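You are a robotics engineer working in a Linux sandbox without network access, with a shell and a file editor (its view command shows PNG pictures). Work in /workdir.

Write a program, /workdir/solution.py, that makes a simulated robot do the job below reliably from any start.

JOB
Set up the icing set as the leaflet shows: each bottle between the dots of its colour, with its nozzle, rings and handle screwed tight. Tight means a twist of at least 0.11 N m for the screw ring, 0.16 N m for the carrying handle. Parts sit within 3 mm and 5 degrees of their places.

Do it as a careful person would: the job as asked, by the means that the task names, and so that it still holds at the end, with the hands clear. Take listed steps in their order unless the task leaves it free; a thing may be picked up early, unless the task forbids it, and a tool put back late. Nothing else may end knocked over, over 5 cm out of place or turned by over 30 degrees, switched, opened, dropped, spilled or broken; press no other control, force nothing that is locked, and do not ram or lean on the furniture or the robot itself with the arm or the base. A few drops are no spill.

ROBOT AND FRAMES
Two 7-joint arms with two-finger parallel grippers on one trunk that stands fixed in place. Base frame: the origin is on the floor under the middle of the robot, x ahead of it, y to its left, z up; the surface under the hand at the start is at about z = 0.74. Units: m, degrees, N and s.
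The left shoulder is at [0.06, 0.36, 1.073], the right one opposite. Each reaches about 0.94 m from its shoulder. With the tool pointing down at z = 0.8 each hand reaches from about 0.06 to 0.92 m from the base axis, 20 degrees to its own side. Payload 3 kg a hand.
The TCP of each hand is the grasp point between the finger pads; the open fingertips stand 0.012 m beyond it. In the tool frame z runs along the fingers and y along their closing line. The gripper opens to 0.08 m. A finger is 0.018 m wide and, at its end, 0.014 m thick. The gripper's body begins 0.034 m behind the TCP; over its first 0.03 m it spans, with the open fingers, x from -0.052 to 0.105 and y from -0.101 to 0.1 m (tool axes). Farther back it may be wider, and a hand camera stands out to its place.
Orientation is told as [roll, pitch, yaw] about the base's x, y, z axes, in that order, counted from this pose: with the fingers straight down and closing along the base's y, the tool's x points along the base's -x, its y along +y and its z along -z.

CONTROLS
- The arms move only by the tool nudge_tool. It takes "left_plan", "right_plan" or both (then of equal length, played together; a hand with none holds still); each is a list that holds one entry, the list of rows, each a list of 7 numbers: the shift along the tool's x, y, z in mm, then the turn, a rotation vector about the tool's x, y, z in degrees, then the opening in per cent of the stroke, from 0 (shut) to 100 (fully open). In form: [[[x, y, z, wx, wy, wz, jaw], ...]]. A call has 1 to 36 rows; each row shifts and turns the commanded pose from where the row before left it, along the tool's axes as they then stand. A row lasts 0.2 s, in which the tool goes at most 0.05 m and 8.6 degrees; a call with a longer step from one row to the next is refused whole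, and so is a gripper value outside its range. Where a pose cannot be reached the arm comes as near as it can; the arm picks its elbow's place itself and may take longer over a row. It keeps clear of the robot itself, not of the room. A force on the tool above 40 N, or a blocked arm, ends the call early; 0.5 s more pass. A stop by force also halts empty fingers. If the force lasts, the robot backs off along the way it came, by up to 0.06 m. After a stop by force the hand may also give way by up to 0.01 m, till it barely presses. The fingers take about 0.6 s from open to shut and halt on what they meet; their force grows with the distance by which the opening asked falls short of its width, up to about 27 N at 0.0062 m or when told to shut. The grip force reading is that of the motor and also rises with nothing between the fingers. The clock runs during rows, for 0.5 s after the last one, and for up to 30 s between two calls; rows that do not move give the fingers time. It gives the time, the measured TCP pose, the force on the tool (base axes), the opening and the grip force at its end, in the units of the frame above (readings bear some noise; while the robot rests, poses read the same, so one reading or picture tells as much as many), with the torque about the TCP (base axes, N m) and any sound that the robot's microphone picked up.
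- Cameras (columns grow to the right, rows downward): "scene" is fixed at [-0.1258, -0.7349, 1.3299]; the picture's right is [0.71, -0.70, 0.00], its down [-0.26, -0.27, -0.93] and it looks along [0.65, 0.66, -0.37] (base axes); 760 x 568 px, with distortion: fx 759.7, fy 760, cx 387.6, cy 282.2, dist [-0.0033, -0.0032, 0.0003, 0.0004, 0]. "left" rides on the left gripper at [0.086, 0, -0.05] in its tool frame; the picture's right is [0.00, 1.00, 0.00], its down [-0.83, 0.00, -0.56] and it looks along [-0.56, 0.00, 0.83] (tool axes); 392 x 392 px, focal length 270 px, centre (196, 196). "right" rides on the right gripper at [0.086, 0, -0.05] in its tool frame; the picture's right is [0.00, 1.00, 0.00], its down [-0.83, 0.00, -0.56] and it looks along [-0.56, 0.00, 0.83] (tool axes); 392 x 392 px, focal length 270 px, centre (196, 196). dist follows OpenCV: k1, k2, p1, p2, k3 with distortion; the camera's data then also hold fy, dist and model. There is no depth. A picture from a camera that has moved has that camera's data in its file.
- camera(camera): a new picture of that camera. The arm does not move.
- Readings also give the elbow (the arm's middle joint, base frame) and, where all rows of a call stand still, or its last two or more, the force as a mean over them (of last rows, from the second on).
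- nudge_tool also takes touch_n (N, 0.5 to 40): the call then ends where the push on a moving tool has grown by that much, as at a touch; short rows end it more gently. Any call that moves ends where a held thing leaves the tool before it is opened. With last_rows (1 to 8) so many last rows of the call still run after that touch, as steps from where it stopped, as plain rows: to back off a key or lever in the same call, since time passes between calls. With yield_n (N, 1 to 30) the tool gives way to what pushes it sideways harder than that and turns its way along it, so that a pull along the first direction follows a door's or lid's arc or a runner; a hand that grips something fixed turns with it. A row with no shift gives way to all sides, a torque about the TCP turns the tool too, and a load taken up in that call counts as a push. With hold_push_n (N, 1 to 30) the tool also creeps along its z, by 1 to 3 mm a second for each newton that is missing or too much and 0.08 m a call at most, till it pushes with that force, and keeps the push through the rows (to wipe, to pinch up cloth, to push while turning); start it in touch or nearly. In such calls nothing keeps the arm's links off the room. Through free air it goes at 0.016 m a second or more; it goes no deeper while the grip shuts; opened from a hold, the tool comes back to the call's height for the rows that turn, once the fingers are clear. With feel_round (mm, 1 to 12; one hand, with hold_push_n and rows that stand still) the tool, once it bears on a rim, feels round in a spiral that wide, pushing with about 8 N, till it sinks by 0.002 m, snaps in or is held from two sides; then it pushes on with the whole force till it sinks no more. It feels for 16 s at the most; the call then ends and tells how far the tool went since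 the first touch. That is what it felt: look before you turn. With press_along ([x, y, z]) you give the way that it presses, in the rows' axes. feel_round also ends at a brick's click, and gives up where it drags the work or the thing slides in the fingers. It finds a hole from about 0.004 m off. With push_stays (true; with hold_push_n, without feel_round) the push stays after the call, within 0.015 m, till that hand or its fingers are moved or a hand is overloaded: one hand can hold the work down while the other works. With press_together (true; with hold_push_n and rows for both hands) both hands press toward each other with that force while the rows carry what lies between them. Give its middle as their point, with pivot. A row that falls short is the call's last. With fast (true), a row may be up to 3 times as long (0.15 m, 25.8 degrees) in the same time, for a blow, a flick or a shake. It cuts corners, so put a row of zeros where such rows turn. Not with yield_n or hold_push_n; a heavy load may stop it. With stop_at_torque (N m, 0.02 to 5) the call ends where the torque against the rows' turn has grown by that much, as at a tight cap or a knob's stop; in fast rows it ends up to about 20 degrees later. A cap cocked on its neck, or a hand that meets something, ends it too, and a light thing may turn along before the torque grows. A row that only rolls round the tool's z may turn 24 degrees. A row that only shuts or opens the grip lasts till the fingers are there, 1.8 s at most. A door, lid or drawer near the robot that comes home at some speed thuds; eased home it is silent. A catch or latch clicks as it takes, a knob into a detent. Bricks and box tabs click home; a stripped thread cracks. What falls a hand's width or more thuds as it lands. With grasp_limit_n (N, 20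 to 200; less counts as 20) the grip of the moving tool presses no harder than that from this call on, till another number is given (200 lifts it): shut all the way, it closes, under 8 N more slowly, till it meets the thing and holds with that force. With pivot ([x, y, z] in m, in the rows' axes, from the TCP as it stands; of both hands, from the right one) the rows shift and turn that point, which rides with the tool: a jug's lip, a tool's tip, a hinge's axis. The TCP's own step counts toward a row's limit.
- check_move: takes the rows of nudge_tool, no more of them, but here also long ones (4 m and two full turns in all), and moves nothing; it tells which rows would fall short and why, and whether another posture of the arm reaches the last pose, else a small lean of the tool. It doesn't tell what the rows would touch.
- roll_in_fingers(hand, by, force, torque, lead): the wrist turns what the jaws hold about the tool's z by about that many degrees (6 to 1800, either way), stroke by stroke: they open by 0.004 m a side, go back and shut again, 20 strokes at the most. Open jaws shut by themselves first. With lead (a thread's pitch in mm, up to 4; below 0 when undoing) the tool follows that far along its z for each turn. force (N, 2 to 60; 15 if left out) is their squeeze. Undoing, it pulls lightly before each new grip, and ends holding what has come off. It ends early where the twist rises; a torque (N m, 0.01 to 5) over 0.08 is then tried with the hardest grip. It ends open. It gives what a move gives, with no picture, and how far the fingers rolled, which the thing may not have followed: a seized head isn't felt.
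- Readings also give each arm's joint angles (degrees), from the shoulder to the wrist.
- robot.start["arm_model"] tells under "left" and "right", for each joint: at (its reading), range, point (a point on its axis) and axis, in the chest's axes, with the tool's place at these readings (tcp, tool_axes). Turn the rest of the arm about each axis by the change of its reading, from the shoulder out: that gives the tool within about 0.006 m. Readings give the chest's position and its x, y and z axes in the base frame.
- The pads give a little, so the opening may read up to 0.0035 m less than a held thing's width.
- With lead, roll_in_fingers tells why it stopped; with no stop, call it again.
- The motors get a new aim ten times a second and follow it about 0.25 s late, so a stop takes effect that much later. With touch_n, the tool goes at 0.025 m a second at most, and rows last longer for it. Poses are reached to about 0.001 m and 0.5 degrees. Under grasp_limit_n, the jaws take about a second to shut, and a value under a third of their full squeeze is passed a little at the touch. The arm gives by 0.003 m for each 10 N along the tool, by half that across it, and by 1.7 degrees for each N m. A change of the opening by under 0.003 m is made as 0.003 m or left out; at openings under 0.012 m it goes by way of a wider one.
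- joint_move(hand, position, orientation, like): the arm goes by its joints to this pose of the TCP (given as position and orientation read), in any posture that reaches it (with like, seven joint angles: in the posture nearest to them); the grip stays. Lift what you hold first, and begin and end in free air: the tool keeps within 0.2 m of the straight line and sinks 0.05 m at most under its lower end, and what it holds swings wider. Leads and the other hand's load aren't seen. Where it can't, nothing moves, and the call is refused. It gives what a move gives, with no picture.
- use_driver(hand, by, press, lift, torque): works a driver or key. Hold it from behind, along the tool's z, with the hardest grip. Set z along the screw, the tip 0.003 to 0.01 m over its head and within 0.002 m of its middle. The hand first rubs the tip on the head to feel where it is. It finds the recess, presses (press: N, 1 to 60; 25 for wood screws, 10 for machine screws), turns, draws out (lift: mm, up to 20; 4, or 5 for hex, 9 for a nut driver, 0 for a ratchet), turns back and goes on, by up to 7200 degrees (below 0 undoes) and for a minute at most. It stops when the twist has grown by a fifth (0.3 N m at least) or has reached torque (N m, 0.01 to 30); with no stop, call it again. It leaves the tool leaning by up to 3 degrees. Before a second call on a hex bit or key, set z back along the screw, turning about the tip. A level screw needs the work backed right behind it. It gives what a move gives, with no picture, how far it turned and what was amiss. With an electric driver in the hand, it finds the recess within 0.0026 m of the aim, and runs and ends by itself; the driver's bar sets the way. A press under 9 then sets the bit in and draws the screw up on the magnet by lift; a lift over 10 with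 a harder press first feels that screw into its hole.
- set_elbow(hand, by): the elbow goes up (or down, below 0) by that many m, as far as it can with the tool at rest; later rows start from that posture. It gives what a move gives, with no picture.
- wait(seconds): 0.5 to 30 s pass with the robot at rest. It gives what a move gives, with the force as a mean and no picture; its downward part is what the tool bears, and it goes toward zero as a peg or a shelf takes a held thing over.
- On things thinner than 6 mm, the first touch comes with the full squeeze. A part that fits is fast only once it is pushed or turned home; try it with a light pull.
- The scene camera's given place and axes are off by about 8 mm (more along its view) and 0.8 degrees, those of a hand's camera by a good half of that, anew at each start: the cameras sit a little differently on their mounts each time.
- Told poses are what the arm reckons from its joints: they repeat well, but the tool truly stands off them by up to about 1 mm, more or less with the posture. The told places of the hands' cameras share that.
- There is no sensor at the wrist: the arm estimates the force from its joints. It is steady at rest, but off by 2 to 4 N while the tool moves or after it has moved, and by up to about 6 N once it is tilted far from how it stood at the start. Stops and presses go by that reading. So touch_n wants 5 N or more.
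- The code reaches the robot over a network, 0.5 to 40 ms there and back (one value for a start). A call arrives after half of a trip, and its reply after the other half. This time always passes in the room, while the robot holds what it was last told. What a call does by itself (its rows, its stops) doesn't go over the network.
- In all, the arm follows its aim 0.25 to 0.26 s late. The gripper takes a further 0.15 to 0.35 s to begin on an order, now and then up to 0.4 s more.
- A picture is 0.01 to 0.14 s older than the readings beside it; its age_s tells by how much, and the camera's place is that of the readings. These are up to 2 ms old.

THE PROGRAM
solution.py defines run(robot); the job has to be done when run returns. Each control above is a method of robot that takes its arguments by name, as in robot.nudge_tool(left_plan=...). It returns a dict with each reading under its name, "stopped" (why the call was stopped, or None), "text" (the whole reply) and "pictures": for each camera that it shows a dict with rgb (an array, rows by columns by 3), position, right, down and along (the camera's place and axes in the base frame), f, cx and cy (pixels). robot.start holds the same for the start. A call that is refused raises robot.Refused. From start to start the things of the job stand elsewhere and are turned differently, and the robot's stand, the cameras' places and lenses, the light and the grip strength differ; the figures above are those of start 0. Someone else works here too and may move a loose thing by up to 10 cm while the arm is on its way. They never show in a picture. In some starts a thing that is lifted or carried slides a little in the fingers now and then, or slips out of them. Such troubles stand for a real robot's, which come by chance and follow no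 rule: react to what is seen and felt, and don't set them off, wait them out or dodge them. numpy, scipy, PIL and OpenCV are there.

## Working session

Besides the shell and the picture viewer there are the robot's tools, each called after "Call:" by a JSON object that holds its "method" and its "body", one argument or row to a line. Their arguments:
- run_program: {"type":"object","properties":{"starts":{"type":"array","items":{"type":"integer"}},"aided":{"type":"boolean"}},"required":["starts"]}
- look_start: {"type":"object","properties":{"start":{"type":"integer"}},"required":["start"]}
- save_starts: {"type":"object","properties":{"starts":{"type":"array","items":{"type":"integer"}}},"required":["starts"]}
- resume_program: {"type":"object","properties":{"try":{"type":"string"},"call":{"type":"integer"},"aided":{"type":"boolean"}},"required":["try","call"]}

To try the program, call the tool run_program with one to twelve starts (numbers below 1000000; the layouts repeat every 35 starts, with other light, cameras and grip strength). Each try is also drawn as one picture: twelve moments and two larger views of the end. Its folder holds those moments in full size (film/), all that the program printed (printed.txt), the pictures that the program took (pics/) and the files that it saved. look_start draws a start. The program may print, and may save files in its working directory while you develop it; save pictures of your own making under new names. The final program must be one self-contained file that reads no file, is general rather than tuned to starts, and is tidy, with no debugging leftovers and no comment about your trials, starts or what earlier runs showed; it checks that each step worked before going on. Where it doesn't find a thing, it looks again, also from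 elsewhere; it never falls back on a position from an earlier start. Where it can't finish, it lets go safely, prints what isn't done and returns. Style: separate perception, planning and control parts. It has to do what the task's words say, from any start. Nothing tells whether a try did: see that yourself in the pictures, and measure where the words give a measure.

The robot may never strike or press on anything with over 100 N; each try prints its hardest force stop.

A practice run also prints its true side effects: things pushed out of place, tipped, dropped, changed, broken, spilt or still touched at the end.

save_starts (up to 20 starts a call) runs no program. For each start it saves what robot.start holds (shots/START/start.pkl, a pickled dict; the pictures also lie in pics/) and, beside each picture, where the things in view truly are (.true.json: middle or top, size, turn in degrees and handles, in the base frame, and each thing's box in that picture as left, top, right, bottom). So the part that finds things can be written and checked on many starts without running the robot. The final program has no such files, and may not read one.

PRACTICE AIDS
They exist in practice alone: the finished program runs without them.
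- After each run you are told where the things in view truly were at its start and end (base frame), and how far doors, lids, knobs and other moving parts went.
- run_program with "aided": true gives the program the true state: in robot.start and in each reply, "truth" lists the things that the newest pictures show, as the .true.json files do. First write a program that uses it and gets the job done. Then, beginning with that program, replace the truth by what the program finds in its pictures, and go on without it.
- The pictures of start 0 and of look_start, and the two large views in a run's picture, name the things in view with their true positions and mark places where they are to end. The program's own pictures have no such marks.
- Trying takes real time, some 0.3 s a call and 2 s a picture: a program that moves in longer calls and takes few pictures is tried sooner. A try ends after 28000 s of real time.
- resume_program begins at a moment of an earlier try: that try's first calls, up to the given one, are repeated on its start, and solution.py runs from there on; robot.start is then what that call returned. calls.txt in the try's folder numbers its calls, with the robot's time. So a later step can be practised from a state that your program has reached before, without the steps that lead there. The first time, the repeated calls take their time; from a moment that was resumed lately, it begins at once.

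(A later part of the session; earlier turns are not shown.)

```bash
cd /workdir; cat src/p3_fit.py src/p4_caddy.py
```

```text
def edge_candidates(view, uv, normals, reach):
    """Offsets and strengths of the three clearest edges along each normal."""
    steps = np.arange(-reach - 0.5, reach + 0.6, 0.5)
    tangents = normals[:, ::-1] * vec(-1, 1)
    grid = (uv[:, None, None] + normals[:, None, None] * steps[:, None, None]
            + tangents[:, None, None] * vec(-1, 0, 1)[:, None])
    gx, gy = sample(view.gx, grid).mean(2), sample(view.gy, grid).mean(2)
    across, along = (np.linalg.norm(gx * d[:, :1, None] + gy * d[:, 1:, None], axis=2) for d in (normals, tangents))
    across = ndimage.gaussian_filter1d(across, 1.0, axis=1, mode="nearest")
    left, middle, right = across[:, :-2], across[:, 1:-1], across[:, 2:]
    clear = np.maximum(middle - along[:, 1:-1], 0) * (middle > left) * (middle >= right)
    offsets = steps[1:-1] + 0.25 * (right - left) / np.maximum(2 * middle - left - right, 1e-6)
    best = np.argsort(-clear, axis=1)[:, :3]
    clear = np.take_along_axis(clear, best, 1)
    return np.take_along_axis(offsets, best, 1), clear / (clear + 0.04) * (clear > 0.008)


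class Fit:
    """A pose found from pictures, with the share of its outline that edges confirm and the share in view."""

    def __init__(self, pose, support, seen):
        self.pose, self.support, self.seen = pose, support, seen


def fit_outline(shape, start, views, spread, reach=4.0, pivot=None, axes=np.eye(3), blockers=(), held=False):
    """Moves a shape until its outline lies on the pictures' edges.

    spread holds how far it may shift along (m) and turn about (degrees) the given axes; edges behind the
    blockers are left out.
    """
    scale = np.r_[spread[:3], np.radians(spread[3:])]
    middle = start @ shape.middle if pivot is None else pivot

    def posed(x):
        R = Rotation.from_rotvec(axes @ (x[3:] * scale[3:])).as_matrix()
        return Pose(middle + axes @ (x[:3] * scale[:3]) + R @ (start.p - middle), R @ start.R)

    x = np.zeros(6)
    support = seen = 0.0
    for width in (reach, max(reach / 2, 2.0), 2.0):
        pose, slopes, offsets, strengths, total = posed(x), [], [], [], 0
        for view in views:
            points, normals = shape.outline(pose, view)
            uv = view.project(pose @ points)
            keep = ((uv > 2) & (uv < len(view.rgb) - 3)).all(1) if held else view.in_sight(pose @ points, blockers)
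            total += len(keep)
            if keep.sum() < 5:
                continue
            points, normals, uv = points[keep], normals[keep], uv[keep]
            slopes.append(np.array([((view.project(posed(x + d) @ points) - uv) * normals).sum(1) / 0.01
                                    for d in np.eye(6) * 0.01]).T)
            offset, strength = edge_candidates(view, uv, normals, width)
            offsets.append(offset)
            strengths.append(strength)
        if not slopes:
            return Fit(start, 0.0, 0.0)
        J, offset, strength = np.vstack(slopes), np.vstack(offsets), np.vstack(strengths)
        step = np.zeros(6)
        for sigma in np.geomspace(width * 0.6, 0.6, 8):
            miss = offset - (J @ step)[:, None]
            weight = strength * np.exp(-0.5 * (miss / sigma) ** 2)
            weight /= weight.sum(1, keepdims=True) + 0.15
            trust = 0.5 / (sigma + 0.4) ** 2
            step = np.linalg.solve(trust * J.T @ (J * weight.sum(1)[:, None]) + np.eye(6),
                                   trust * J.T @ (weight * offset).sum(1) - x)
        x = x + step
        miss = offset - (J @ step)[:, None]
        support = (np.minimum(strength / 0.45, 1) * np.exp(-0.5 * (miss / 0.9) ** 2)).max(1).mean()
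        seen = len(J) / total
    return Fit(posed(x), support, seen)


def table_grid(z, step, x=(0.26, 0.94), y=(-0.56, 0.72)):
    xs, ys = np.meshgrid(np.arange(*x, step), np.arange(*y, step), indexing="ij")
    return np.dstack([xs, ys, np.full_like(xs, z)])


def masked_mean(values, mask, kernel):
    """Local mean of a map over the cells that were seen, and the share of the kernel that was seen."""
    kernel = kernel.astype(np.float32) / kernel.sum()
    total, share = (cv2.filter2D(m.astype(np.float32), -1, kernel, borderType=cv2.BORDER_CONSTANT)
                    for m in (values * mask, mask))
    return total / np.maximum(share, 1e-3), share


def match_dots(view, caddy, turns, reach):
    """The placement near a guess at which the six dots show their colours best, and its score."""
    offsets = np.arange(-reach, reach + 1e-6, 0.002)
    shifts = np.array([[a, b, 0] for a in offsets for b in offsets])
    best = (caddy, -1.0)
    for angle in turns:
        trial = Pose(caddy.p, turn(UP, angle) @ caddy.R)
        dots = (trial @ DOTS + shifts[:, None])[:, :, None]
        step = (sample(view.tone, view.project(dots + circle(0.003, 0, 5))).mean(2)
                - np.median(sample(view.tone, view.project(dots + circle(0.011, 0, 9))), 2))
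        shown = np.c_[step[:, :2, 1] / 0.3, -step[:, 2:4, 1] / 0.2, -step[:, 4:, 0] / 0.7]
        score = (np.clip(shown, -0.5, 1) * view.sees(view.project(dots[:, :, 0]))).mean(1)
        if score.max() > best[1]:
            best = (trial.shifted(shifts[score.argmax()]), score.max())
    return best


def find_caddy(views):
    """Looks for a pale disc of the caddy's size that carries the six dots."""
    grid = table_grid(TABLE + CADDY_HEIGHT, 0.003)
    radius = np.hypot(*np.mgrid[-40:41, -40:41]) * 0.003 - CADDY_RADIUS
    best = (None, 0.45)
    for view in views:
        uv = view.project(grid)
        tone, seen = sample(view.tone, uv), view.sees(uv)
        pale = np.clip((tone[..., 1] + tone[..., 2]) / 0.3, 0, 1) * (tone[..., 0] > -0.4)
        inner, _ = masked_mean(pale, seen, (radius < 0) & (radius > -0.015))
        outer, share = masked_mean(pale, seen, (radius > 0) & (radius < 0.015))
        score = (inner - outer) * (share > 0.5)
        if score.max() > 0.25:
            centre = grid.reshape(-1, 3)[score.argmax()]
            found = match_dots(view, Pose(vec(*centre[:2], TABLE)), np.arange(0, 360, 4), 0.006)
            best = max(best, found, key=lambda f: f[1])
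    return best[0]


def dot_centres(view, caddy):
    """Sub-pixel picture positions of those dots that show whole, by index."""
    radii, ring = np.arange(0.003, 0.0101, 0.0002), circle(1, 0)
    design = np.c_[np.ones(len(ring)), ring[:, :2]]
    found = {}
    for index, dot in enumerate(caddy @ DOTS):
        if not view.sees(view.project(dot + 0.009 * ring)).all():
            continue
        for _ in range(4):
            spokes = sample(view.rgb, view.project(dot + ring[:, None] * radii[:, None]))
            outside = spokes[:, -4:].mean(1)[:, None]
            contrast = spokes[:, :3].mean((0, 1)) - outside
            share = ((spokes - outside) * contrast).sum(2) / ((contrast ** 2).sum(2) + 1)
            extent = np.clip(share, -0.1, 1.1).sum(1) * 0.0002 + 0.0029
            weight = np.ones(len(ring))
            for _ in range(6):
                x = np.linalg.lstsq(design * weight[:, None], extent * weight, rcond=None)[0]
                weight = 1 / np.hypot(1, (design @ x - extent) / 0.0003)
            dot = dot + vec(x[1], x[2], 0)
        if abs(x[0] - DOT_RADIUS) < 0.001 and np.median(np.abs(design @ x - extent)) < 0.0004:
            found[index] = view.project(dot)
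    return found


def pad_corners(view):
    """The outer tip corner of each dark finger pad: its place on the tool and in the picture."""
    offsets = np.arange(-120, 121) * 0.0001
    zs, ys = np.meshgrid(offsets, offsets, indexing="ij")
    corners = []
    for side in (-1, 1):
        corner = (PAD_CORNER + vec(0, view.opening / 2, 0)) * vec(1, side, 1)
        plane = corner + np.dstack([0 * ys, side * ys, zs])
        patch = cv2.GaussianBlur(sample(view.rgb, view.project(view.tool @ plane)).mean(2), (0, 0), 3)
        along_z, along_y = np.gradient(patch)
        side_edge = np.roll(ndimage.uniform_filter1d(along_y, 70, axis=0), 45, 0)
        tip_edge = np.roll(ndimage.uniform_filter1d(along_z, 60, axis=1), 45, 1)
        score = (np.maximum(side_edge, 0) * np.maximum(tip_edge, 0))[80:161, 80:161]
        if score.max() > 0.3:
            spot = plane[80:161, 80:161].reshape(-1, 3)[score.argmax()]
            corners.append((view.tool @ corner, view.project(view.tool @ spot)))
    return corners


def adjust(views, dots, corners, caddy, mount):
    """Least squares for the caddy's placement and the camera's mount, from dots and pad corners."""
    def unpack(x):
        return Pose(caddy.p + x[:3], turn(UP, np.degrees(x[3])) @ caddy.R), mount + x[4:]

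    def residuals(x):
        placed, trial = unpack(x)
        parts = [[(placed.p[2] - TABLE) / 0.002], trial / vec(0.015, 0.015, 0.03, 0.025, 0.025, 0.025)]
        for view, found, tips in zip(views, dots, corners):
            camera = view.told @ small_pose(trial)
            parts += [view.project(placed @ DOTS[i], camera) - uv for i, uv in found.items()]
            parts += [0.5 * (view.project(point, camera) - uv) for point, uv in tips]
        return np.concatenate(parts)

    result = least_squares(residuals, np.zeros(10), loss="soft_l1", f_scale=0.5, x_scale=1e-3)
    return *unpack(result.x), np.median(np.abs(result.fun))


def calibrate(views, caddy):
    """Finds how the camera sits on its hand from several views of the caddy and of the finger pads."""
    matches = [match_dots(view, caddy, (-3, 0, 3), 0.026) for view in views]
    dots = [dot_centres(view, match) if score > 0.4 else {} for view, (match, score) in zip(views, matches)]
    corners, mount, error = [[] for _ in views], np.zeros(6), np.inf
    for _ in range(3):
        if sum(len(found) for found in dots) < 5:
            return None
        caddy, mount, error = adjust(views, dots, corners, caddy, mount)
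        for view in views:
            view.remount(mount)
        dots, corners = [dot_centres(view, caddy) for view in views], [pad_corners(view) for view in views]
    return (mount, caddy) if error < 0.6 and sum(len(found) >= 4 for found in dots) >= 3 else None
```

```bash
cd /workdir; cat src/p5_find.py
```

```text
def find_table(views):
    """The outline of the blue table top, as a convex polygon."""
    grid = table_grid(TABLE, 0.006, x=(0.2, 1.2), y=(-0.8, 0.9))
    blue = np.max([sample(view.shows("table"), view.project(grid)) * view.sees(view.project(grid))
                   for view in views], 0) > 0.7
    labels, _ = ndimage.label(ndimage.binary_opening(blue, iterations=3))
    cells = grid[labels == 1 + np.bincount(labels.ravel())[1:].argmax()][:, :2]
    return cells[hull(cells)]


def find_leaflet(views):
    """The middle of the leaflet's foot edge, with x pointing behind it: a pale strip with table before it."""
    step = 0.004
    grid = table_grid(TABLE, step, x=(0.45, 1.05))
    uvs = [view.project(grid) for view in views]
    table, pale = (np.max([sample(view.shows(c), uv) * view.sees(uv) for view, uv in zip(views, uvs)], 0)
                   for c in ("table", "white"))
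    evidence = (pale * (1 - table) - table).astype(np.float32)
    cells = np.dstack([*np.mgrid[-64:65, -64:65] * step, np.zeros((129, 129))])
    best = (0.35, None)
    for direction in range(-44, 45, 2):
        behind, aside, _ = np.moveaxis(cells @ turn(UP, direction), 2, 0)
        board = (behind > 0) & (behind < 0.024) & (abs(aside) < LEAFLET_WIDTH / 2)
        around = (behind > -0.016) & (behind < 0.024) & (abs(aside) < LEAFLET_WIDTH / 2 + 0.03) & ~board
        kernel = (board / board.sum() - around / around.sum()) / 2
        score = cv2.filter2D(evidence, -1, kernel.astype(np.float32), borderType=cv2.BORDER_CONSTANT)
        if score.max() > best[0]:
            best = (score.max(), Pose(grid.reshape(-1, 3)[score.argmax()], turn(UP, direction)))
    return best[1]


class Kind:
    """What a sort of part looks like and how it can come to rest.

    patch holds points of its coloured portion and size that portion's radius; rests holds, for each way of
    resting, the tilt, the height of the patch's middle and the headings that look different. Upright comes first.
    spins holds the turns about its own axis that look different.
    """

    def __init__(self, name, shape, patch, size, rests, spins=(0,)):
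        self.name, self.shape, self.patch, self.size, self.rests, self.spins = name, shape, patch, size, rests, spins
        self.middle = vec(0, 0, patch[:, 2].mean())

    def resting(self, middle, tilt, direction):
        R = turn(UP, direction) @ turn((0, 1, 0), tilt)
        return Pose(middle - R @ self.middle, R)


KINDS = {kind.name: kind for kind in (
    Kind("bottle", BOTTLE, box((-0.014, 0, 0.014), (-0.014, 0, 0.014), (0.05, 0.06, 0.07)), 0.022,
         [(0, 0.06, range(0, 90, 10)), (90, 0.022, range(0, 360, 10))], (0, 30, 60)),
    Kind("ring", RING, circle(0.0145, 0.0077, 12), 0.016,
         [(0, 0.0077, (0,)), (180, 0.0077, (0,)), (90, 0.0164, range(0, 360, 15))]),
    Kind("nozzle", NOZZLE, np.vstack([circle(0.004, z, 6) for z in (0.012, 0.018, 0.024)]), 0.010,
         [(0, 0.018, (0,)), (106, 0.009, range(0, 360, 15))]),
    Kind("handle", HANDLE, np.vstack([circle(0.009, z, 8) for z in (0.122, 0.128, 0.134)]), 0.015,
         [(0, 0.128, (0,))] + [(tilt, 0.016, range(0, 360, 6)) for tilt in (87.5, 94, 81)]),
    Kind("rack", RACK, box(np.linspace(-0.1, 0.1, 9), (-0.02, 0.02), (RACK_HEIGHT,)), 0.09,
         [(0, RACK_HEIGHT, range(0, 180, 4))]))}


def agreement(views, cues, points):
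    """The summed and the number of the views' cues at some points; a cue is a picture with NaN where it says nothing."""
    values = np.array([sample(cue, view.project(points)) for view, cue in zip(views, cues)])
    return np.nansum(values, 0), np.isfinite(values).sum(0)


def level_spots(views, cues, z, size):
    """The places at one height where the views' cues agree on a patch of some size, best first."""
    step = 0.003
    grid = table_grid(z, step)
    total, count = agreement(views, cues, grid)
    agreed = (total / np.maximum(count, 1)) ** 2
    n = int(size / step) + 1
    radius = np.hypot(*np.mgrid[-2 * n:2 * n + 1, -2 * n:2 * n + 1]) * step / size
    inner, share = masked_mean(agreed, count > 0, radius <= 1)
    outer, _ = masked_mean(agreed, count > 0, (radius > 1.4) & (radius < 2))
    score = cv2.GaussianBlur((inner - 0.8 * outer) * ramp(share, 0.2, 0.6), (0, 0), 1.0)
    peaks = (score == ndimage.maximum_filter(score, 2 * n + 1)) & (score > 0.05)
    return grid[peaks][np.argsort(-score[peaks])]


def space_spots(views, cues, near, size):
    """The places in the space round a point where the views' cues agree on a patch of some size, best first."""
    step = size / 4
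    span = np.arange(-0.2, 0.2, step)
    grid = np.stack(np.meshgrid(near[0] + span, near[1] + span, TABLE + np.arange(0, 0.19, step)), -1)
    total, count = agreement(views, cues, grid)
    agreed = (total / np.maximum(count, 2)) ** 2
    inner, outer = (ndimage.gaussian_filter(agreed, blur, mode="constant") for blur in (2, 6))
    score = inner - 0.8 * outer
    peaks = (score == ndimage.maximum_filter(score, 9)) & (score > 0.04)
    return grid[peaks][np.argsort(-score[peaks])]


def best_shift(shape, pose, views, shifts, coarseness=0):
    """Of some shifts, the one at which a shape's outline runs best along the pictures' edges, as (score, pose)."""
    total, count = np.zeros(len(shifts)), 30
    for view in views:
        points, normals = shape.outline(pose, view, 3.0 + coarseness)
        keep = view.in_sight(pose @ points)
        if keep.any():
            nx, ny = normals[keep].T
            grain = view.sample_shifted(view.grains[coarseness], pose @ points[keep], shifts)
            total += grain.reshape(len(shifts), -1) @ np.float32(np.c_[nx * nx - ny * ny, 2 * nx * ny]).ravel()
            count += keep.sum()
    return total.max() / count, pose.shifted(shifts[total.argmax()])


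def slide_outline(shape, pose, views, reach):
    """Slides a shape level with the table to where it suits the pictures best."""
    step = max(1.2 * min(view.pixel_size(pose.p) for view in views), reach / 12)
    offsets = np.arange(-(reach // step), reach // step + 1) * step
    return best_shift(shape, pose, views, box(offsets, offsets, (0,)))


def float_outline(shape, pose, views, reach, coarseness):
    """Shifts a shape above the table to where it suits the pictures best, and farthest along their lines of sight."""
    rays = np.array([unit(pose @ shape.middle - view.camera.p) for view in views])
    firmness, axes = np.linalg.eigh(1.05 * np.eye(3) - rays.T @ rays / len(rays))
    offsets = np.linspace(-reach, reach, 11)
    shifts = box(offsets, offsets, offsets) / np.sqrt(firmness) @ axes.T
    shifts = shifts[shifts[:, 2] > TABLE - 0.003 - (pose @ shape.points)[:, 2].min()]
    return best_shift(shape, pose, views, shifts, coarseness) if len(shifts) else (-1.0, pose)


def tumble(kind, spot, views):
    """The few poses, of any attitude, in which a part with its coloured patch near a spot suits the pictures best."""
    def ranked(poses, reach, coarseness, count):
        floated = [float_outline(kind.shape, pose, views, reach, coarseness) for pose in poses]
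        return [pose for _, pose in sorted(floated, key=lambda f: -f[0])[:count]]

    def nudged(pose, step):
        for angles in box((-step, 0, step), (-step, 0, step), (-2 * step, 0, 2 * step) if kind.spins[1:] else (0,)):
            R = Rotation.from_rotvec(angles, degrees=True).as_matrix()
            yield pose @ Pose(kind.middle - R @ kind.middle, R)

    poses = [kind.resting(spot, tilt, direction) @ Pose(0 * UP, turn(UP, spin))
             for tilt in range(0, 181, 15) for spin in kind.spins
             for direction in np.linspace(0, 360, int(24 * np.sin(np.radians(tilt))) + 1, endpoint=False)]
    poses = ranked(poses, kind.size, 2, 8)
    poses += ranked([pose @ Pose(2 * kind.shape.middle, turn((0, 1, 0), 180)) for pose in poses[:4]], kind.size, 2, 4)
    for step, reach, coarseness, count in ((7.5, kind.size / 2.5, 1, 6), (3.7, kind.size / 6, 0, 4)):
        poses = ranked([ranked(nudged(pose, step), reach, coarseness, 1)[0] for pose in poses], reach, coarseness, count)
    return poses


def is_upright(pose):
    return pose.axis[2] > 0.97


def share_in_sight(shape, pose, view, blockers=()):
    return view.in_sight(pose @ shape.skin[::7], blockers).mean()


def best_views(shape, pose, views, blockers, count=3):
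    """The few views that show a thing at a pose most fully and closely."""
    rated = [(share_in_sight(shape, pose, view, blockers), view) for view in views]
    rated.sort(key=lambda r: -r[0] ** 3 / r[1].pixel_size(pose.p))
    return [view for share, view in rated if share > 0.2][:count]


def fit_held(part, grip, view):
    """Fits a part in the fingers, allowing for a slide downward or along the fingers."""
    guess = view.tool @ grip
    sag = unit(-UP + view.tool.R[:, 1] * view.tool.R[2, 1])
    fits = [fit_outline(part.shape, guess.shifted(sag * slide), [view], vec(0.001, 0.0006, 0.0015, 0.4, 1.5, 0.7),
                        7.0, view.tool.p, view.tool.R, held=True) for slide in (0, 0.004, 0.008, -0.004)]
    return max(zip(fits, (0.03, 0, 0, -0.03)), key=lambda f: f[0].support + f[1])[0]


class Part:
    """One loose thing.

    pose is None while its place is unknown; seated is set once it is in its place in the set; close_views holds
    the pictures in which a fallen part was measured, mirages the places where it only seemed to be; misses counts
    the grasps that failed on it.
    """

    def __init__(self, kind, colour):
        self.kind, self.shape, self.colour = KINDS[kind], KINDS[kind].shape, colour
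        self.name = f"{colour} {kind}" if kind in ("bottle", "nozzle") else kind
        self.pose, self.last_seen, self.seated = None, None, False
        self.close_views, self.mirages, self.misses = [], [], Counter()

    @property
    def middle(self):
        return self.pose @ self.kind.middle

    def lose(self):
        self.last_seen = self.middle if self.pose else self.last_seen
        self.pose, self.seated, self.close_views = None, False, []


class Scene:
    """Where everything is believed to be."""

    SEEN, FOUND, CERTAIN, BEYOND_DOUBT = 0.45, 0.5, 0.76, 0.88

    def __init__(self):
        self.caddy = self.leaflet = self.table = None
        self.rack, self.handle = Part("rack", "wood"), Part("handle", "chocolate")
        self.bottles = {colour: Part("bottle", colour) for colour in COLOURS}
        self.nozzles = {colour: Part("nozzle", NOZZLE_FOR[colour]) for colour in COLOURS}
        self.rings = [Part("ring", "white") for _ in COLOURS]
        self.parts = [*self.bottles.values(), self.handle, *self.rings, *self.nozzles.values()]

    def others(self, part):
        return [other for other in self.parts if other is not part and other.pose is not None]

    def solids(self, without=None):
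        """All known things but one, as (shape, pose) pairs."""
        things = [(part.shape, part.pose) for part in self.parts + [self.rack] if part is not without]
        things += [(shape, pose) for shape, pose in ((CADDY, self.caddy), (LEAFLET, self.leaflet)) if shape is not without]
        return [(shape, pose) for shape, pose in things if pose is not None]

    def on_rack(self, along, height):
        """The two places that a point of the rack may have, as the rack may stand either way round."""
        return [Pose(self.rack.pose @ vec(way * along, 0, height)) for way in (1, -1) if self.rack.pose]

    def pocket(self, colour):
        return self.caddy @ POCKETS[COLOURS.index(colour)]

    def on_neck(self, colour, height):
        return Pose(self.bottles[colour].pose @ (height * UP))

    def on_stud(self, height):
        return Pose(self.caddy @ ((CADDY_HEIGHT + height) * UP))

    def on_table(self, point, margin=0.0):
        behind, aside, _ = self.leaflet.inverse() @ point
        hidden = behind > -margin and abs(aside) < LEAFLET_WIDTH / 2 + margin
        return not hidden and depth_inside(self.table, point[None, :2])[0] > margin

    def floor_under(self, point):
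        """The height above the table of the surface that a thing at this point would rest on."""
        if np.linalg.norm((point - self.caddy.p)[:2]) < CADDY_RADIUS:
            return CADDY_HEIGHT
        if self.rack.pose is not None and (np.abs(self.rack.pose.inverse() @ point) < (0.110, 0.028, 1)).all():
            return RACK_HEIGHT
        return 0.0

    def sockets(self, part):
        """The poses in which the rack, the caddy or a bottle holds a part."""
        necks = [colour for colour, bottle in self.bottles.items() if bottle.seated]
        return {"rack": [],
                "bottle": [self.pocket(colour) for colour in COLOURS],
                "ring": [self.on_neck(colour, height) for colour in necks for height in (RING_START, RING_SEAT)],
                "nozzle": [hole for along in RACK_HOLES for hole in self.on_rack(along, RACK_HEIGHT - SPIGOT)]
                + [self.on_neck(colour, NECK_TOP - SPIGOT) for colour in necks],
                "handle": self.on_rack(RACK_PEG, RACK_HEIGHT) + [self.on_stud(HANDLE_START), self.on_stud(0)]
                }[part.kind.name]

    def refit(self, part, pose, views, height_slack=0.0007):
        """Fits a part near a pose; the support counts for less the less of it shows."""
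        blockers = self.solids(part)
        views = best_views(part.shape, pose, views, blockers)
        if not views:
            return Fit(pose, 0.0, 0.0)
        reach = np.clip(0.003 / min(view.pixel_size(pose.p) for view in views), 3, 7)
        fit_from = partial(fit_outline, part.shape, views=views, reach=reach, blockers=blockers)
        if abs(pose.axis[2]) > 0.995:
            fit = fit_from(pose, spread=vec(0.003, 0.003, height_slack, 0.3, 0.3, 5))
        else:
            axes, roll = turn(UP, bearing(pose.axis)), 0.1 if abs(pose.axis[2]) < 0.1 else 4
            fit = fit_from(pose, spread=vec(0.003, 0.003, 0.004, roll, 4, 5), axes=axes)
            lowest = min(fit.pose @ part.shape.points, key=lambda point: point[2])
            if lowest[2] < TABLE - 0.001:
                rise = (TABLE - lowest[2]) * UP
                fit = fit_from(fit.pose.shifted(rise), spread=vec(0.003, 0.003, 0.0004, roll, 1, 5), axes=axes,
                               pivot=lowest + rise)
        fit.support *= ramp(fit.seen, 0.1, 0.35)
        return fit

    def measure(self, part, pose, views, height_slack=0.0007):
        """Fits a part that may stand a few millimetres off a pose."""
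        seeing = best_views(part.shape, pose, views, self.solids(part))
        starts = [pose, slide_outline(part.shape, pose, seeing, 0.005)[1]] if seeing else [pose]
        return max((self.refit(part, start, views, height_slack) for start in starts), key=lambda fit: fit.support)

    def strange_edges(self, part, view):
        """A cue to parts without a telling colour: how thick the edges lie that no known thing accounts for."""
        unknown = view.free.copy()
        holes = [hole @ circle(0.009, 0) for along in RACK_HOLES for hole in self.on_rack(along, RACK_HEIGHT)]
        bodies = holes + [peg @ PEG.points for peg in self.on_rack(RACK_PEG, RACK_HEIGHT)]
        for shape, pose in self.solids(part):
            if shape is RACK or shape is CADDY:
                bodies += [point[None] for point in pose @ shape.outline(pose, view, 1.0)[0]]
                bodies += [pose @ body for body in shape.bodies[1:]]
            else:
                bodies += [pose @ body for body in shape.bodies]
        for body in bodies:
            uv = view.project(body)
            polygon = np.round(uv[hull(uv)]).astype(np.int32)
            cv2.fillConvexPoly(unknown, polygon, 0)
            cv2.polylines(unknown, [np.vstack([polygon, polygon])], True, 0, 5)
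        edges, share = (cv2.GaussianBlur(np.float32(image), (0, 0), 3) for image in (view.edges * unknown, unknown))
        return np.float32(np.where((share > 0.25) & (view.free > 0), ramp(edges / (share + 0.2), 0.08, 0.35), np.nan))

    def cue_sets(self, part, views, fallen):
        """The cues to a part in some views: its colour, and for a fallen pale one strange edges as well."""
        sets = [[np.where(view.free, view.shows(part.colour), np.float32(np.nan)) for view in views]]
        if fallen and part.colour in ("silver", "white"):
            sets.insert(0, [self.strange_edges(part, view) for view in views])
        return sets

    def is_possible(self, part, pose, views, near):
        """Whether a part at a pose would be on the table, near where it is sought, and in sight."""
        point, blockers = pose @ part.kind.middle, self.solids(part)
        return (self.on_table(point, -0.05 * (point[2] > TABLE + 0.025) * (near is not None))
                and (near is None or np.linalg.norm((point - near)[:2]) < 0.2)
                and all(np.linalg.norm(point - mirage) > 0.012 for mirage in part.mirages)
                and any(view.in_sight(pose @ part.kind.patch, blockers).mean() > 0.4 for view in views))

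    def clashes(self, part, pose):
        """Whether a part at a pose would pass through another thing, other than by standing in a socket."""
        skin = pose @ part.shape.skin[::3]
        return (all(np.linalg.norm(socket.p - pose.p) > part.kind.size for socket in self.sockets(part))
                and any(shape.encloses(other.inverse() @ skin).mean() > 0.1 for shape, other in self.solids(part)
                        if np.linalg.norm(other @ shape.middle - skin[0]) < shape.radius + 2 * part.shape.radius))

    def is_borne(self, part, pose):
        """Whether a part at a pose touches the table or another thing."""
        things = np.vstack([other @ shape.skin for shape, other in self.solids(part)])
        return ((pose @ part.shape.points)[:, 2].min() < TABLE + 0.005
                or block_distance(part.shape.boxes, pose.inverse() @ things) < 0.006)

    def cue_share(self, part, pose, views, cues):
        patch, blockers = pose @ part.kind.patch, self.solids(part)
        values = np.concatenate([sample(cue, view.project(patch))[view.in_sight(patch, blockers)]
                                 for view, cue in zip(views, cues)])
        return np.nansum(values) / max(np.isfinite(values).sum(), 1)

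    def slid(self, part, trials, views, reach):
        """The best few poses when each trial, a list of poses at one place, is slid to suit the pictures."""
        slid = []
        for poses in trials:
            seeing = best_views(part.shape, poses[0], views, self.solids(part))
            if seeing:
                slid.append(max((slide_outline(part.shape, pose, seeing, reach) for pose in poses), key=lambda s: s[0]))
        return [pose for _, pose in sorted(slid, key=lambda s: -s[0])[:6]]

    def rested(self, part, views, cues, near, floor, rest):
        """Poses in which a part may rest in one way on one floor, at the places that some cues point to."""
        (tilt, height, directions), trials = rest, []
        for spot in level_spots(views, cues, TABLE + floor + height, part.kind.size)[:40]:
            poses = [part.kind.resting(spot, tilt, direction) for direction in directions]
            if (len(trials) < max(4, 12 // len(poses)) and self.is_possible(part, poses[0], views, near)
                    and (part is self.rack or any(self.floor_under(spot + d) == floor for d in circle(0.012, 0, 6)))):
                trials.append(poses)
        return self.slid(part, trials, views, min(0.6 * part.kind.size + 0.002, 0.02))

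    def tumbled(self, part, views, cues, near):
        """Yields, for each place that some cues point to, the poses of any attitude that a part may have there."""
        for spot in space_spots(views, cues, near, part.kind.size):
            pose = Pose(spot - part.kind.middle)
            if self.is_possible(part, pose, views, near):
                yield tumble(part.kind, spot, best_views(part.shape, pose, views, self.solids(part)) or views)

    def candidates(self, part, views, near=None):
        """Fits of a part in some views, best first. Odd ways of resting are tried only if the usual ones fail."""
        def consider(poses, bonus=0.0):
            for fit in (self.refit(part, pose, views) for pose in poses):
                share = max(self.cue_share(part, fit.pose, views, cues) for cues in cue_sets)
                fit.support = (fit.support + bonus) * ramp(share, 0.03, 0.3)
                if self.is_possible(part, fit.pose, views, near) and not (
                        fallen and (self.clashes(part, fit.pose) or not self.is_borne(part, fit.pose))):
                    fits.append(fit)

        def best():
            return max([fit.support for fit in fits], default=0)

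        fits, fallen = [], near is not None and len(views) > 1 and part is not self.rack
        cue_sets, enough = self.cue_sets(part, views, fallen), self.BEYOND_DOUBT if fallen else self.CERTAIN
        known = [[pose] for pose in self.sockets(part) + [part.pose] if pose and self.is_possible(part, pose, views, near)]
        consider(self.slid(part, known, views, 0.004), 0.0 if fallen else 0.05)
        floors = (0.0,) if part is self.rack else (0.0, RACK_HEIGHT, CADDY_HEIGHT)
        for floor, cues in itertools.product(floors, cue_sets):
            for rest in part.kind.rests if best() < enough else ():
                consider(self.rested(part, views, cues, near, floor, rest))
                if part.kind.name != "ring" and best() > enough:
                    break
        patches = self.tumbled(part, views, cue_sets[0], near)
        for _ in range(2 * fallen):
            if best() < self.CERTAIN:
                consider(next(patches, []), -0.04)
        return sorted(fits, key=lambda fit: -fit.support)

    def find(self, part, views, near=None, least=FOUND):
        """Searches some views for a part and notes its pose if it is there."""
        fits = self.candidates(part, views, near) if views else []
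        if fits and fits[0].support > least:
            part.pose = fits[0].pose
            return True
        return False

    def confirm(self, part, views):
        """Measures a part anew where it is believed to be; False if it isn't seen there."""
        fit = self.measure(part, part.pose, views)
        if fit.support > self.SEEN:
            part.pose = fit.pose
        return fit.support > self.SEEN

    def confirm_caddy(self, views):
        """Measures the caddy anew where it is believed to be; False if it isn't seen there."""
        fit = max((fit_outline(CADDY, start, views, vec(0.002, 0.002, 0.0007, 0.05, 0.05, 0.5), 5.0,
                               blockers=self.solids(CADDY))
                   for start in (self.caddy, slide_outline(CADDY, self.caddy, views, 0.005)[1])),
                  key=lambda fit: fit.support)
        if fit.support > self.SEEN and fit.seen > 0.15:
            self.move_caddy(fit.pose)
            return True
        return False

    def move_caddy(self, pose):
        """Notes a new placement of the caddy, which takes along all that is seated on it."""
        for part in self.parts:
            if part.seated:
                part.pose = pose @ self.caddy.inverse() @ part.pose
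        self.caddy = pose

    def update(self, views, without=None):
        """Brings up to date the loose things that some views show well."""
        for part in [self.rack] + self.parts:
            if part is without or part.pose is None or part.seated:
                continue
            blockers = self.solids(part)
            if any(view.pixel_size(part.middle) < 0.0016 and share_in_sight(part.shape, part.pose, view) > 0.95
                   and view.in_sight(part.pose @ part.kind.patch, blockers).mean() > 0.8 for view in views):
                if self.measure(part, part.pose, views).support < self.SEEN:
                    part.close_views = []
                    if not self.find(part, views, part.middle, 0.65) and len(views) > 1 and part is not self.rack:
                        part.lose()

    def read(self, views):
        """Finds the rack and every loose part whose place is unknown."""
        for part in [self.rack] + self.parts:
            if part.pose is None:
                self.find(part, views)
```

```bash
cd /workdir; cat src/p6_plan.py
```

```text
# ----------------------------------------------------------------------------------------------------------------
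# Planning
# ----------------------------------------------------------------------------------------------------------------

def shoulder(side):
    return vec(0.06, 0.36 * SIDES[side], 1.073)


def parking_pose(side):
    return Pose(vec(0.34, 0.47 * SIDES[side], 1.08), TOOL_DOWN)


def posture(side, tool):
    """For an arm with its elbow up: distance from shoulder to wrist, and the angles of the last three joints.

    A tool that lies nearly in the arm's own plane may bend backward, past the line of the forearm.
    """
    base, z = shoulder(side), tool.axis
    flange = tool.p - 0.2068 * z
    hinge = unit(np.cross(UP, flange - base))
    for _ in range(3):
        line = flange - 0.088 * unit(np.cross(z, hinge)) - base
        stretch = np.linalg.norm(line)
        dip = np.arccos(np.clip((stretch ** 2 + 0.3928 ** 2 - 0.3266 ** 2) / (2 * stretch * 0.3928), -1, 1)) + 0.211
        across = unit(np.cross(UP, line))
        forearm = (np.cos(dip) * line + np.sin(dip) * np.cross(across, line)) / stretch
        hinge = np.cross(forearm, z)
        bend, twist = np.degrees([np.arctan2(hinge @ across, forearm @ z), np.arcsin(across @ z)])
        if -90 < bend < 15 and abs(twist) < 10:
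            hinge = across
        else:
            hinge, bend = unit(hinge), angle_between(forearm, z)
            twist = np.degrees(np.arctan2(np.cross(across, hinge) @ forearm, across @ hinge))
    roll = np.degrees(np.arctan2(hinge @ tool.R[:, 0], hinge @ tool.R[:, 1]))
    middle = 45 * SIDES[side]
    return stretch, twist, bend, middle + wrap(roll - middle)


def strain(side, tool):
    """How awkward a tool pose is for an arm; infinite where it is out of reach."""
    stretch, twist, bend, roll = posture(side, tool)
    twist, off_middle = abs(twist), abs(roll - 45 * SIDES[side])
    if not (0.2 < stretch < 0.712 and twist < 125 and (-22 if twist < 10 else 15) < bend < 155 and off_middle < 157):
        return np.inf
    return (2 * ramp(stretch, 0.685, 0.712) ** 2 + ramp(stretch, 0.33, 0.2) + ramp(off_middle, 110, 157)
            + 0.3 * off_middle / 160 + ramp(twist, 60, 125) + ramp(bend, 120, 155)
            + ramp(bend, 35, 15) * (0.3 + ramp(twist, 2, 12)) + ramp(bend, 0, -22)
            + 2 * ramp(tool.backed(0.2).p[0], 0.25, 0.15) * ramp(SIDES[side] * tool.backed(0.2).p[1], 0.1, -0.1))


def gripper_blocks(opening):
    """The gripper as boxes (low corner, high corner) in the tool frame: fingertips, fingers, then the body."""
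    fingers = [((-0.009, 0, -0.007), (0.009, 0.0145, 0.011)), ((-0.011, 0.008, -0.020), (0.011, 0.028, -0.007)),
               ((-0.014, 0.016, -0.034), (0.014, 0.042, -0.020))]
    blocks = [np.sort((np.array(f) + vec(0, opening / 2, 0)) * vec(1, side, 1), 0) for f in fingers for side in (-1, 1)]
    return np.array(blocks + [((-0.036, -0.101, -0.11), (0.036, 0.101, -0.034)),
                              ((-0.052, -0.05, -0.11), (0.107, 0.05, -0.034)),
                              ((-0.06, -0.06, -0.27), (0.06, 0.06, -0.11))])


def gripper_points(opening, step):
    return Shape([box(*block.T) for block in gripper_blocks(opening)], None, step=step).skin


class Obstacles:
    """All that one hand has to keep clear of, as points, with the table as a plane.

    The other hand is taken to be parked unless its pose is given.
    """

    HAND = gripper_points(0.05, 0.014)

    def __init__(self, scene, side, without=None, other_hand=None):
        clouds = [(other_hand or parking_pose(OTHER[side])) @ self.HAND]
        clouds += [pose @ shape.skin for shape, pose in scene.solids(without)]
        clouds += [pose @ PEG.skin for pose in scene.on_rack(RACK_PEG, RACK_HEIGHT)]
        if scene.table is not None:
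            for a, b in zip(scene.table, np.roll(scene.table, -1, 0)):
                if unit(b - a)[0] < -0.9 and a[1] > 0.5:
                    edge = np.linspace(a, b, int(np.linalg.norm(b - a) / 0.03) + 2) @ np.eye(2, 3)
                    clouds += [edge + z * UP for z in np.arange(TABLE, 1.25, 0.03)]
        self.points = np.vstack(clouds)

    def nearby(self, pose, blocks, reach=0.035):
        """The points round some boxes, in the boxes' frame."""
        local = (self.points - pose.p) @ pose.R
        return local[((local > blocks[:, 0].min(0) - reach) & (local < blocks[:, 1].max(0) + reach)).all(1)]

    def clearance(self, tool, opening, load=None, retreat=0.0):
        """The gap between the nearest obstacle and the gripper, swept back by retreat, or its load (part, grip).

        What lies wholly below the fingertips, as the surface under a part does, doesn't count against them.
        """
        blocks = gripper_blocks(opening)
        blocks[:, 0, 2] -= retreat
        lowest = (blocks * tool.R[2]).min(1).sum(1)
        over_table = tool.p[2] + lowest - TABLE
        gap = min(over_table[2:].min() - 0.003, 1.0 if over_table[:2].min() > 0.0015 else 0.0)
        if gap > 0:
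            local = self.nearby(tool, blocks)
            level = local[local @ tool.R[2] > lowest[:2].min() - 0.0012] if retreat else local
            gap = min(gap, block_distance(blocks[2:], local), block_distance(blocks[:2], level) + 0.002)
        if load is not None:
            shape, pose = load[0].shape, tool @ load[1]
            gap = min(gap, block_distance(shape.boxes, self.nearby(pose, shape.boxes)),
                      (pose @ shape.points)[:, 2].min() - TABLE)
        return gap


class Grasp:
    """A way to hold a part: how high on its axis, at what angle to it, how far short of it, and the jaws' widths."""

    def __init__(self, height, angle, width, opening, short=0.0):
        self.height, self.angle, self.width, self.opening, self.short = height, angle, width, opening, short
        self.key = height, angle, opening, short

    def risk(self, part):
        return (self.opening - self.width < 0.01) + 1.5 * ramp(self.short, 0.003, 0.009) + part.misses[self.key]

    def tool(self, pose, around):
        """The tool's pose for a part at pose, turned about the part's axis by around."""
        held = Pose(self.height * UP, turn(UP, around) @ turn((0, 1, 0), self.angle) @ TOOL_DOWN)
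        return pose @ held.backed(self.short)


def both_ways(*angles):
    return sorted({way * angle for angle in angles for way in (-1, 1)}, key=abs)


def grasps_for(part, pose):
    """The grasps that suit a part as it rests; for an upright part the first one is straight from above."""
    kind, upright = part.kind.name, is_upright(pose)
    if kind == "bottle":
        return ([Grasp(0.071, a, 0.0439, 0.057) for a in both_ways(0, 8, 16, 28, 40)]
                + [Grasp(0.066, a, 0.0439, 0.057) for a in both_ways(55, 68, 80, 90) if not upright])
    if kind == "nozzle":
        return ([Grasp(0.0235 + abs(a) * 0.00008, a, 0.0164, w) for w in (0.034, 0.025)
                 for a in both_ways(0, 7, 14, 21, 28)] if pose.axis[2] > 0.5 else
                [Grasp(0.003, a, 0.0225, 0.037, 0.004) for a in both_ways(106, 113, 121, 129, 136, 150, 165, 180)]
                + [Grasp(0.020, a, 0.0164, 0.028, 0.0055) for a in both_ways(55, 70, 82, 94, 106, 120, 135)])
    if kind == "handle":
        return ([Grasp(0.131, a, 0.0307, 0.05) for a in both_ways(0, 10, 20, 30, 45)]
                + [Grasp(h, a, width, width + 0.016, short) for short in (0.002, 0.006, 0.009)
                   for h, width in ((0.097, 0.009), (0.08, 0.009), (0.127, 0.0307), (0.06, 0.009))
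                   for a in both_ways(63, 72, 81, 90, 99, 108) if not upright])
    if abs(pose.axis[2]) < 0.5:
        return [Grasp(0.007, a, 0.0332, 0.047, 0.002) for a in both_ways(50, 60, 70, 90, 110, 120, 130)]
    leans = both_ways(0, 8, 16, 24)
    return ([Grasp(0.015 + abs(a) * 0.0001, a, 0.0332, w) for w in (0.047, 0.040) for a in leans] if pose.axis[2] > 0 else
            [Grasp(0.0005 - abs(a) * 0.0001, 180 + a, 0.0332, w) for w in (0.047, 0.040) for a in leans])


def laid(shape, point, tilt, direction):
    """The pose in which a tilted shape touches a level surface, with its middle over a point of it."""
    R = turn(UP, direction) @ turn((0, 1, 0), tilt)
    pose = Pose(point - R @ shape.middle, R)
    return pose.shifted((point[2] - (pose @ shape.points)[:, 2].min()) * UP)


class Move:
    """A planned transfer: the hand, its grasp, the tool's poses for taking and placing, and the part's goal.

    Where the goal lies in the air, onward is the other hand's move from there.
    """

    def __init__(self, cost, side, grasp, take, place, goal, onward=None):
        self.cost, self.side, self.grasp, self.take, self.place, self.goal = cost, side, grasp, take, place, goal
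        self.onward = onward


class Planner:
    HOVER = 0.10

    def __init__(self, scene):
        self.scene = scene

    def stance(self, side, part, pose, grasp, obstacles, budget=np.inf, most_lean=180):
        """The best way (cost, tool pose) within a budget in which a hand can hold a part at a pose and get away."""
        options = []
        for around in range(0, 360, 90 if part.kind.name == "bottle" else 10):
            tool = grasp.tool(pose, around)
            lean = angle_between(tool.axis, -UP)
            if lean <= most_lean and 0.03 * min(lean, 30) < budget:
                options.append((strain(side, tool) + 0.03 * min(lean, 30), tool))
        best = (budget, None)
        for cost, tool in sorted(options, key=lambda o: o[0]):
            if cost >= best[0] - 0.02:
                break
            cost += max(strain(side, tool.backed(self.HOVER)) - strain(side, tool), 0)
            gap = obstacles.clearance(tool, grasp.opening, retreat=self.HOVER) if cost < best[0] else 0
            if gap > 0.002:
                best = min(best, (cost + 3 * ramp(gap, 0.014, 0.002) ** 2, tool), key=lambda b: b[0])
        return best

    def plan(self, part, goals, straight=False, start=None):
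        """The best transfer of a part to one of some goals (cost, pose); straight keeps the tool on its axis."""
        start = start or part.pose
        best = Move(12.0, None, None, None, None, None)
        for side in sorted(SIDES, key=lambda s: np.linalg.norm(start.p - shoulder(s))):
            obstacles = Obstacles(self.scene, side, part)
            for grasp in grasps_for(part, start):
                if straight and grasp.angle:
                    continue
                taking, take = self.stance(side, part, start, grasp, obstacles, best.cost - grasp.risk(part), 45)
                for extra, goal in goals if take else ():
                    spent = grasp.risk(part) + taking + extra
                    placing, place = self.stance(side, part, goal, grasp, obstacles, best.cost - spent)
                    if place:
                        best = Move(spent + placing, side, grasp, take, place, goal)
        return best if best.side else None

    def free_spots(self, part, count=3):
        """Bare places on the table that both hands reach well, as (cost, point), best first."""
        things = np.vstack([pose @ shape.skin[::3] for shape, pose in self.scene.solids(part)])
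        spots = []
        for point in box(np.arange(0.40, 0.66, 0.02), np.arange(-0.16, 0.3, 0.02), (TABLE,)):
            room = np.linalg.norm((things - point)[:, :2], axis=1).min()
            if room > 0.04 and self.scene.on_table(point, 0.04):
                spots.append((2 * ramp(room, 0.13, 0.04) + 3 * np.linalg.norm(point[:2] - (0.48, 0.02)), point))
        chosen = []
        for cost, point in sorted(spots, key=lambda s: s[0]):
            if len(chosen) < count and all(np.linalg.norm(point - other) > 0.06 for _, other in chosen):
                chosen.append((cost, point))
        return chosen

    def landing(self, side, part, grasp):
        """The best way (cost, tool pose, goal) in which a hand can stand a part up on a bare place, or None."""
        obstacles = Obstacles(self.scene, side, part)
        options = [(extra, *self.stance(side, part, Pose(point), grasp, obstacles), Pose(point))
                   for extra, point in self.free_spots(part)]
        return min(((extra + cost, tool, goal) for extra, cost, tool, goal in options if tool),
                   key=lambda o: o[0], default=None)

    def meeting(self, side, part, holds):
        """A pose in the air for a part that both hands hold; holds gives their tools' poses in the part's frame."""
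        sides, options = (side, OTHER[side]), []
        for point in box((0.44, 0.52), (-0.1, 0.0, 0.1), (0.88, 0.93, 0.98, 1.04)):
            for direction, tilt, spin in box((70, 90, 110), (50, 70, 90), range(0, 360, 30)):
                pose = Pose(point, turn(UP, -SIDES[side] * direction) @ turn((0, 1, 0), tilt) @ turn(UP, spin))
                cost = 6 * (point[2] - 0.88)
                for hand, hold in zip(sides, holds):
                    cost += strain(hand, pose @ hold) if cost < 4 else np.inf
                options.append((cost, pose))
        obstacles = [Obstacles(self.scene, hand, part) for hand in sides]
        for cost, pose in sorted(options, key=lambda o: o[0]):
            if cost < 4 and all(strain(hand, (pose @ hold).backed(self.HOVER)) < 3
                                and room.clearance(pose @ hold, 0.05, retreat=self.HOVER) > 0.025
                                for hand, hold, room in zip(sides, holds, obstacles)):
                return pose
        return None

    def plan_handover(self, part, start):
        """A transfer in which one hand holds a fallen part out, and the other takes it by its top and stands it up."""
        origin = Pose(0 * UP)
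        top = grasps_for(part, origin)[0]
        top.opening = top.width + 0.011
        approach = gripper_blocks(top.opening) - np.array([self.HOVER * UP, 0 * UP])
        options = []
        for side in SIDES:
            obstacles = Obstacles(self.scene, side, part)
            for grasp in grasps_for(part, start):
                cost, take = self.stance(side, part, start, grasp, obstacles, 8.0, 45)
                for around in (90, 270) if take else ():
                    holds = grasp.tool(origin, 0), top.tool(origin, around)
                    giver = holds[1].inverse() @ holds[0] @ gripper_points(grasp.width, 0.005)
                    gaps = [block_distance(blocks, giver) for blocks in (approach, gripper_blocks(top.width))]
                    if min(gaps) > 0.0015:
                        options.append((cost + part.misses[grasp.key] + 2 * ramp(gaps[0], 0.008, 0.0015),
                                        side, grasp, take, holds))
        for cost, side, grasp, take, holds in sorted(options, key=lambda o: o[0])[:6]:
            pose, landing = self.meeting(side, part, holds), self.landing(OTHER[side], part, top)
            if pose and landing:
                onward = Move(landing[0], OTHER[side], top, pose @ holds[1], *landing[1:])
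                return Move(cost, side, grasp, take, pose @ holds[0], pose, onward)
        return None

    def plan_righting(self, part, start):
        """A transfer that stands a part up on a bare place; a ring on its edge is tipped onto either face."""
        kind, spots = part.kind.name, self.free_spots(part)
        if kind == "ring" and abs(start.axis[2]) < 0.5:
            goals = [(tilt / 70, laid(part.shape, spots[0][1], tilt, direction))
                     for tilt in (35, 145) for direction in range(0, 360, 45)]
        elif kind in ("ring", "nozzle") and start.axis[2] < 0.5:
            return self.plan_handover(part, start)
        else:
            goals = [(cost, Pose(point)) for cost, point in spots]
        return self.plan(part, goals, start=start)

    def plan_relay(self, part):
        """A transfer to a bare place: standing the part up there if it can, else laying it down handily."""
        move = self.plan_righting(part, part.pose)
        if move and move.cost < 4 or part.pose.axis[2] > 0.5:
            return move
        tilt = min((rest[0] for rest in part.kind.rests), key=lambda t: abs(t - angle_between(part.pose.axis, UP)))
        for (_, point), direction in itertools.product(self.free_spots(part, 2), (180, 90, 270, 0)):
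            first = self.plan(part, [(0, laid(part.shape, point, tilt, direction))])
            second = first and self.plan_righting(part, first.goal)
            if second and (move is None or max(first.cost, second.cost) < move.cost - 1):
                return first
        return move

    def way_out(self, part):
        """The level shift that brings a part farthest into the open without running it into anything."""
        things = np.vstack([pose @ shape.skin for shape, pose in self.scene.solids(part)])
        things = things[things[:, 2] > (part.pose @ part.shape.points)[:, 2].min() + 0.004]

        def worth(shift):
            gaps = np.array([block_distance(part.shape.boxes, part.pose.shifted(share * shift).inverse() @ things, 0.06)
                             for share in (0, 0.25, 0.5, 0.75, 1)])
            end = part.middle + shift
            return (gaps[-1] + 4 * min(gaps.min() - min(gaps[0], 0.004), 0) + 0.01 * abs(unit(shift) @ part.pose.axis)
                    - 0.4 * np.linalg.norm(end[:2] - (0.55, 0.05)) - (not self.scene.on_table(end, 0.01)))

        return max((0.06 * heading(direction) for direction in range(0, 360, 15)), key=worth)

    def plan_drag(self, part):
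        """A stroke in which the shut fingertips press on a part that can't be grasped and draw it into the open."""
        skin, shift = part.pose @ part.shape.skin, self.way_out(part)
        top = vec(*part.middle[:2], skin[np.linalg.norm((skin - part.middle)[:, :2], axis=1) < 0.006, 2].max())
        options = []
        for side, lean, toward, yaw in itertools.product(SIDES, (0, 12, 24, 36), range(0, 360, 45), range(0, 360, 30)):
            if lean or not toward:
                tool = Pose(top, turn(heading(toward), lean) @ turn(UP, yaw) @ TOOL_DOWN).backed(0.011)
                stances = tool, tool.shifted(shift), tool.backed(self.HOVER)
                options.append((0.03 * lean + max(strain(side, pose) for pose in stances), side, tool))
        obstacles = {side: Obstacles(self.scene, side, part) for side in SIDES}
        for cost, side, tool in sorted(options, key=lambda o: o[0]):
            if cost < np.inf and all(obstacles[side].clearance(tool.shifted(share * shift), 0, retreat=self.HOVER) > 0.004
                                     for share in (0, 0.5, 1)):
                return Move(cost, side, None, tool, tool.shifted(shift), part.pose.shifted(shift))
        return None

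    def close_viewpoints(self, side, part):
        """Two tool poses from which the hand's camera sees a part closely, unhidden and from different sides."""
        skin, centre, options = part.pose @ part.shape.skin[::7], part.pose @ part.shape.middle, []
        for swing, elevation in itertools.product(range(-100, 81, 30), (55, 72)):
            tool = self.viewpoint(side, centre, 0.17 + part.shape.radius, swing, elevation)
            if tool:
                eye = tool @ CAMERA_PLACE
                hidden = np.any([shape.hides(pose.inverse() @ eye, pose.inverse() @ skin)
                                 for shape, pose in self.scene.solids(part)], 0).mean()
                options.append((3 * hidden + 3 * np.linalg.norm(eye - centre) + abs(swing) / 500, eye - centre, tool))
        pairs = [(a[0] + b[0] + ramp(angle_between(a[1], b[1]), 50, 10), [a[2], b[2]])
                 for a, b in itertools.combinations(options, 2)]
        return min(pairs, key=lambda pair: pair[0], default=(0, []))[1]

    def viewpoint(self, side, target, distance, swing=0, elevation=65):
        """A tool pose from which the hand's camera looks at a point, as near to the wish as is possible."""
        obstacles = Obstacles(self.scene, side)
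        outward = bearing(target - shoulder(side))
        for easing in np.linspace(0, 1, 6):
            for farther in (0, 0.05, 0.1):
                direction = outward + SIDES[side] * swing * (1 - 0.5 * easing)
                steepness = elevation + (40 - elevation) * easing
                R = turn(UP, direction) @ turn((0, 1, 0), steepness + CAMERA_PITCH - 90) @ TOOL_DOWN
                along = R @ vec(-np.sin(np.radians(CAMERA_PITCH)), 0, np.cos(np.radians(CAMERA_PITCH)))
                tool = Pose(target - along * (distance + farther) - R @ CAMERA_PLACE, R)
                if strain(side, tool) < 2 and obstacles.clearance(tool, STROKE) > 0.028:
                    return tool
        return None

    def route(self, side, start, end, opening, load, other_hand):
        """A path of poses from start to end that clears everything, going as low as that allows."""
        obstacles = Obstacles(self.scene, side, load and load[0], other_hand)
        at_start, at_end = (min(obstacles.clearance(pose, opening, load) - 0.003, 0.022) for pose in (start, end))
        low, top = sorted((start.p[2], end.p[2]))
        options = [[start, end]]
        for pull in (0, 0.12):
            for z in np.arange(top if pull else low + 0.02, max(top, 1.06) + 0.021, 0.02):
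                lifted = [Pose(vec(*pose.p[:2], max(z, pose.p[2])), pose.R) for pose in (start, end)]
                via = [pose.shifted(vec(-pull, 0, 0)) for pose in lifted] if pull else []
                options.append([start, lifted[0], *via, lifted[1], end])
        best = (-np.inf, None)
        for corners in options:
            legs = [Leg(a, b, side) for a, b in zip(corners, corners[1:])]
            spare = np.inf
            for pose in (leg.at(t) for leg in legs for t in leg.samples()):
                wanted = min([0.022] + [gap + 0.5 * np.linalg.norm((pose.p - ref.p)[:2])
                                        for gap, ref in ((at_start, start), (at_end, end))])
                spare = min(spare, obstacles.clearance(pose, opening, load) - wanted,
                            max(0.714, posture(side, start)[0]) - posture(side, pose)[0])
                if spare <= best[0]:
                    break
            if spare >= 0:
                return legs
            best = max(best, (spare, legs), key=lambda b: b[0])
        return best[1]


class Leg:
    """A straight stretch of a path. Given an arm's side, the tool turns the way round that its wrist allows."""

    def __init__(self, start, end, side=None):
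        self.start, self.end = start, end
        self.leans = [turn_between(-UP, pose.axis) for pose in (start, end)]
        self.yaws = [bearing(-(Rotation.from_rotvec(-lean).as_matrix() @ pose.R)[:, 0])
                     for lean, pose in zip(self.leans, (start, end))]
        outward = [bearing(pose.backed(0.2).p - shoulder(side)) - posture(side, pose)[3] if side else 0
                   for pose in (start, end)]
        expected = outward[1] - outward[0]
        self.yaws[1] = self.yaws[0] + expected + wrap(self.yaws[1] - self.yaws[0] - expected)
        self.length = np.linalg.norm(end.p - start.p)
        self.angle = max(self.at(t).gap(self.at(t + 0.1))[1] for t in (0, 0.45, 0.9)) * 10

    def at(self, t):
        lean = Rotation.from_rotvec((1 - t) * self.leans[0] + t * self.leans[1]).as_matrix()
        return Pose((1 - t) * self.start.p + t * self.end.p,
                    lean @ turn(UP, (1 - t) * self.yaws[0] + t * self.yaws[1]) @ TOOL_DOWN)

    def samples(self):
        return np.linspace(0, 1, int(max(self.length / 0.025, self.angle / 12)) + 2)[1:]

    def rows(self, step, turn_step):
        """Poses one row apart, easing in and out."""
        need = max(self.length / step, self.angle / turn_step)
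        if need < 0.3:
            return [self.end] if self.length > 1e-5 or self.angle > 1e-3 else []
        count = np.arange(int(np.ceil(need + 1.4)))
        pace = np.minimum((np.minimum(count, count[::-1]) + 0.5) / 1.3, 1)
        return [self.at(t) for t in np.cumsum(pace) / pace.sum()]
```

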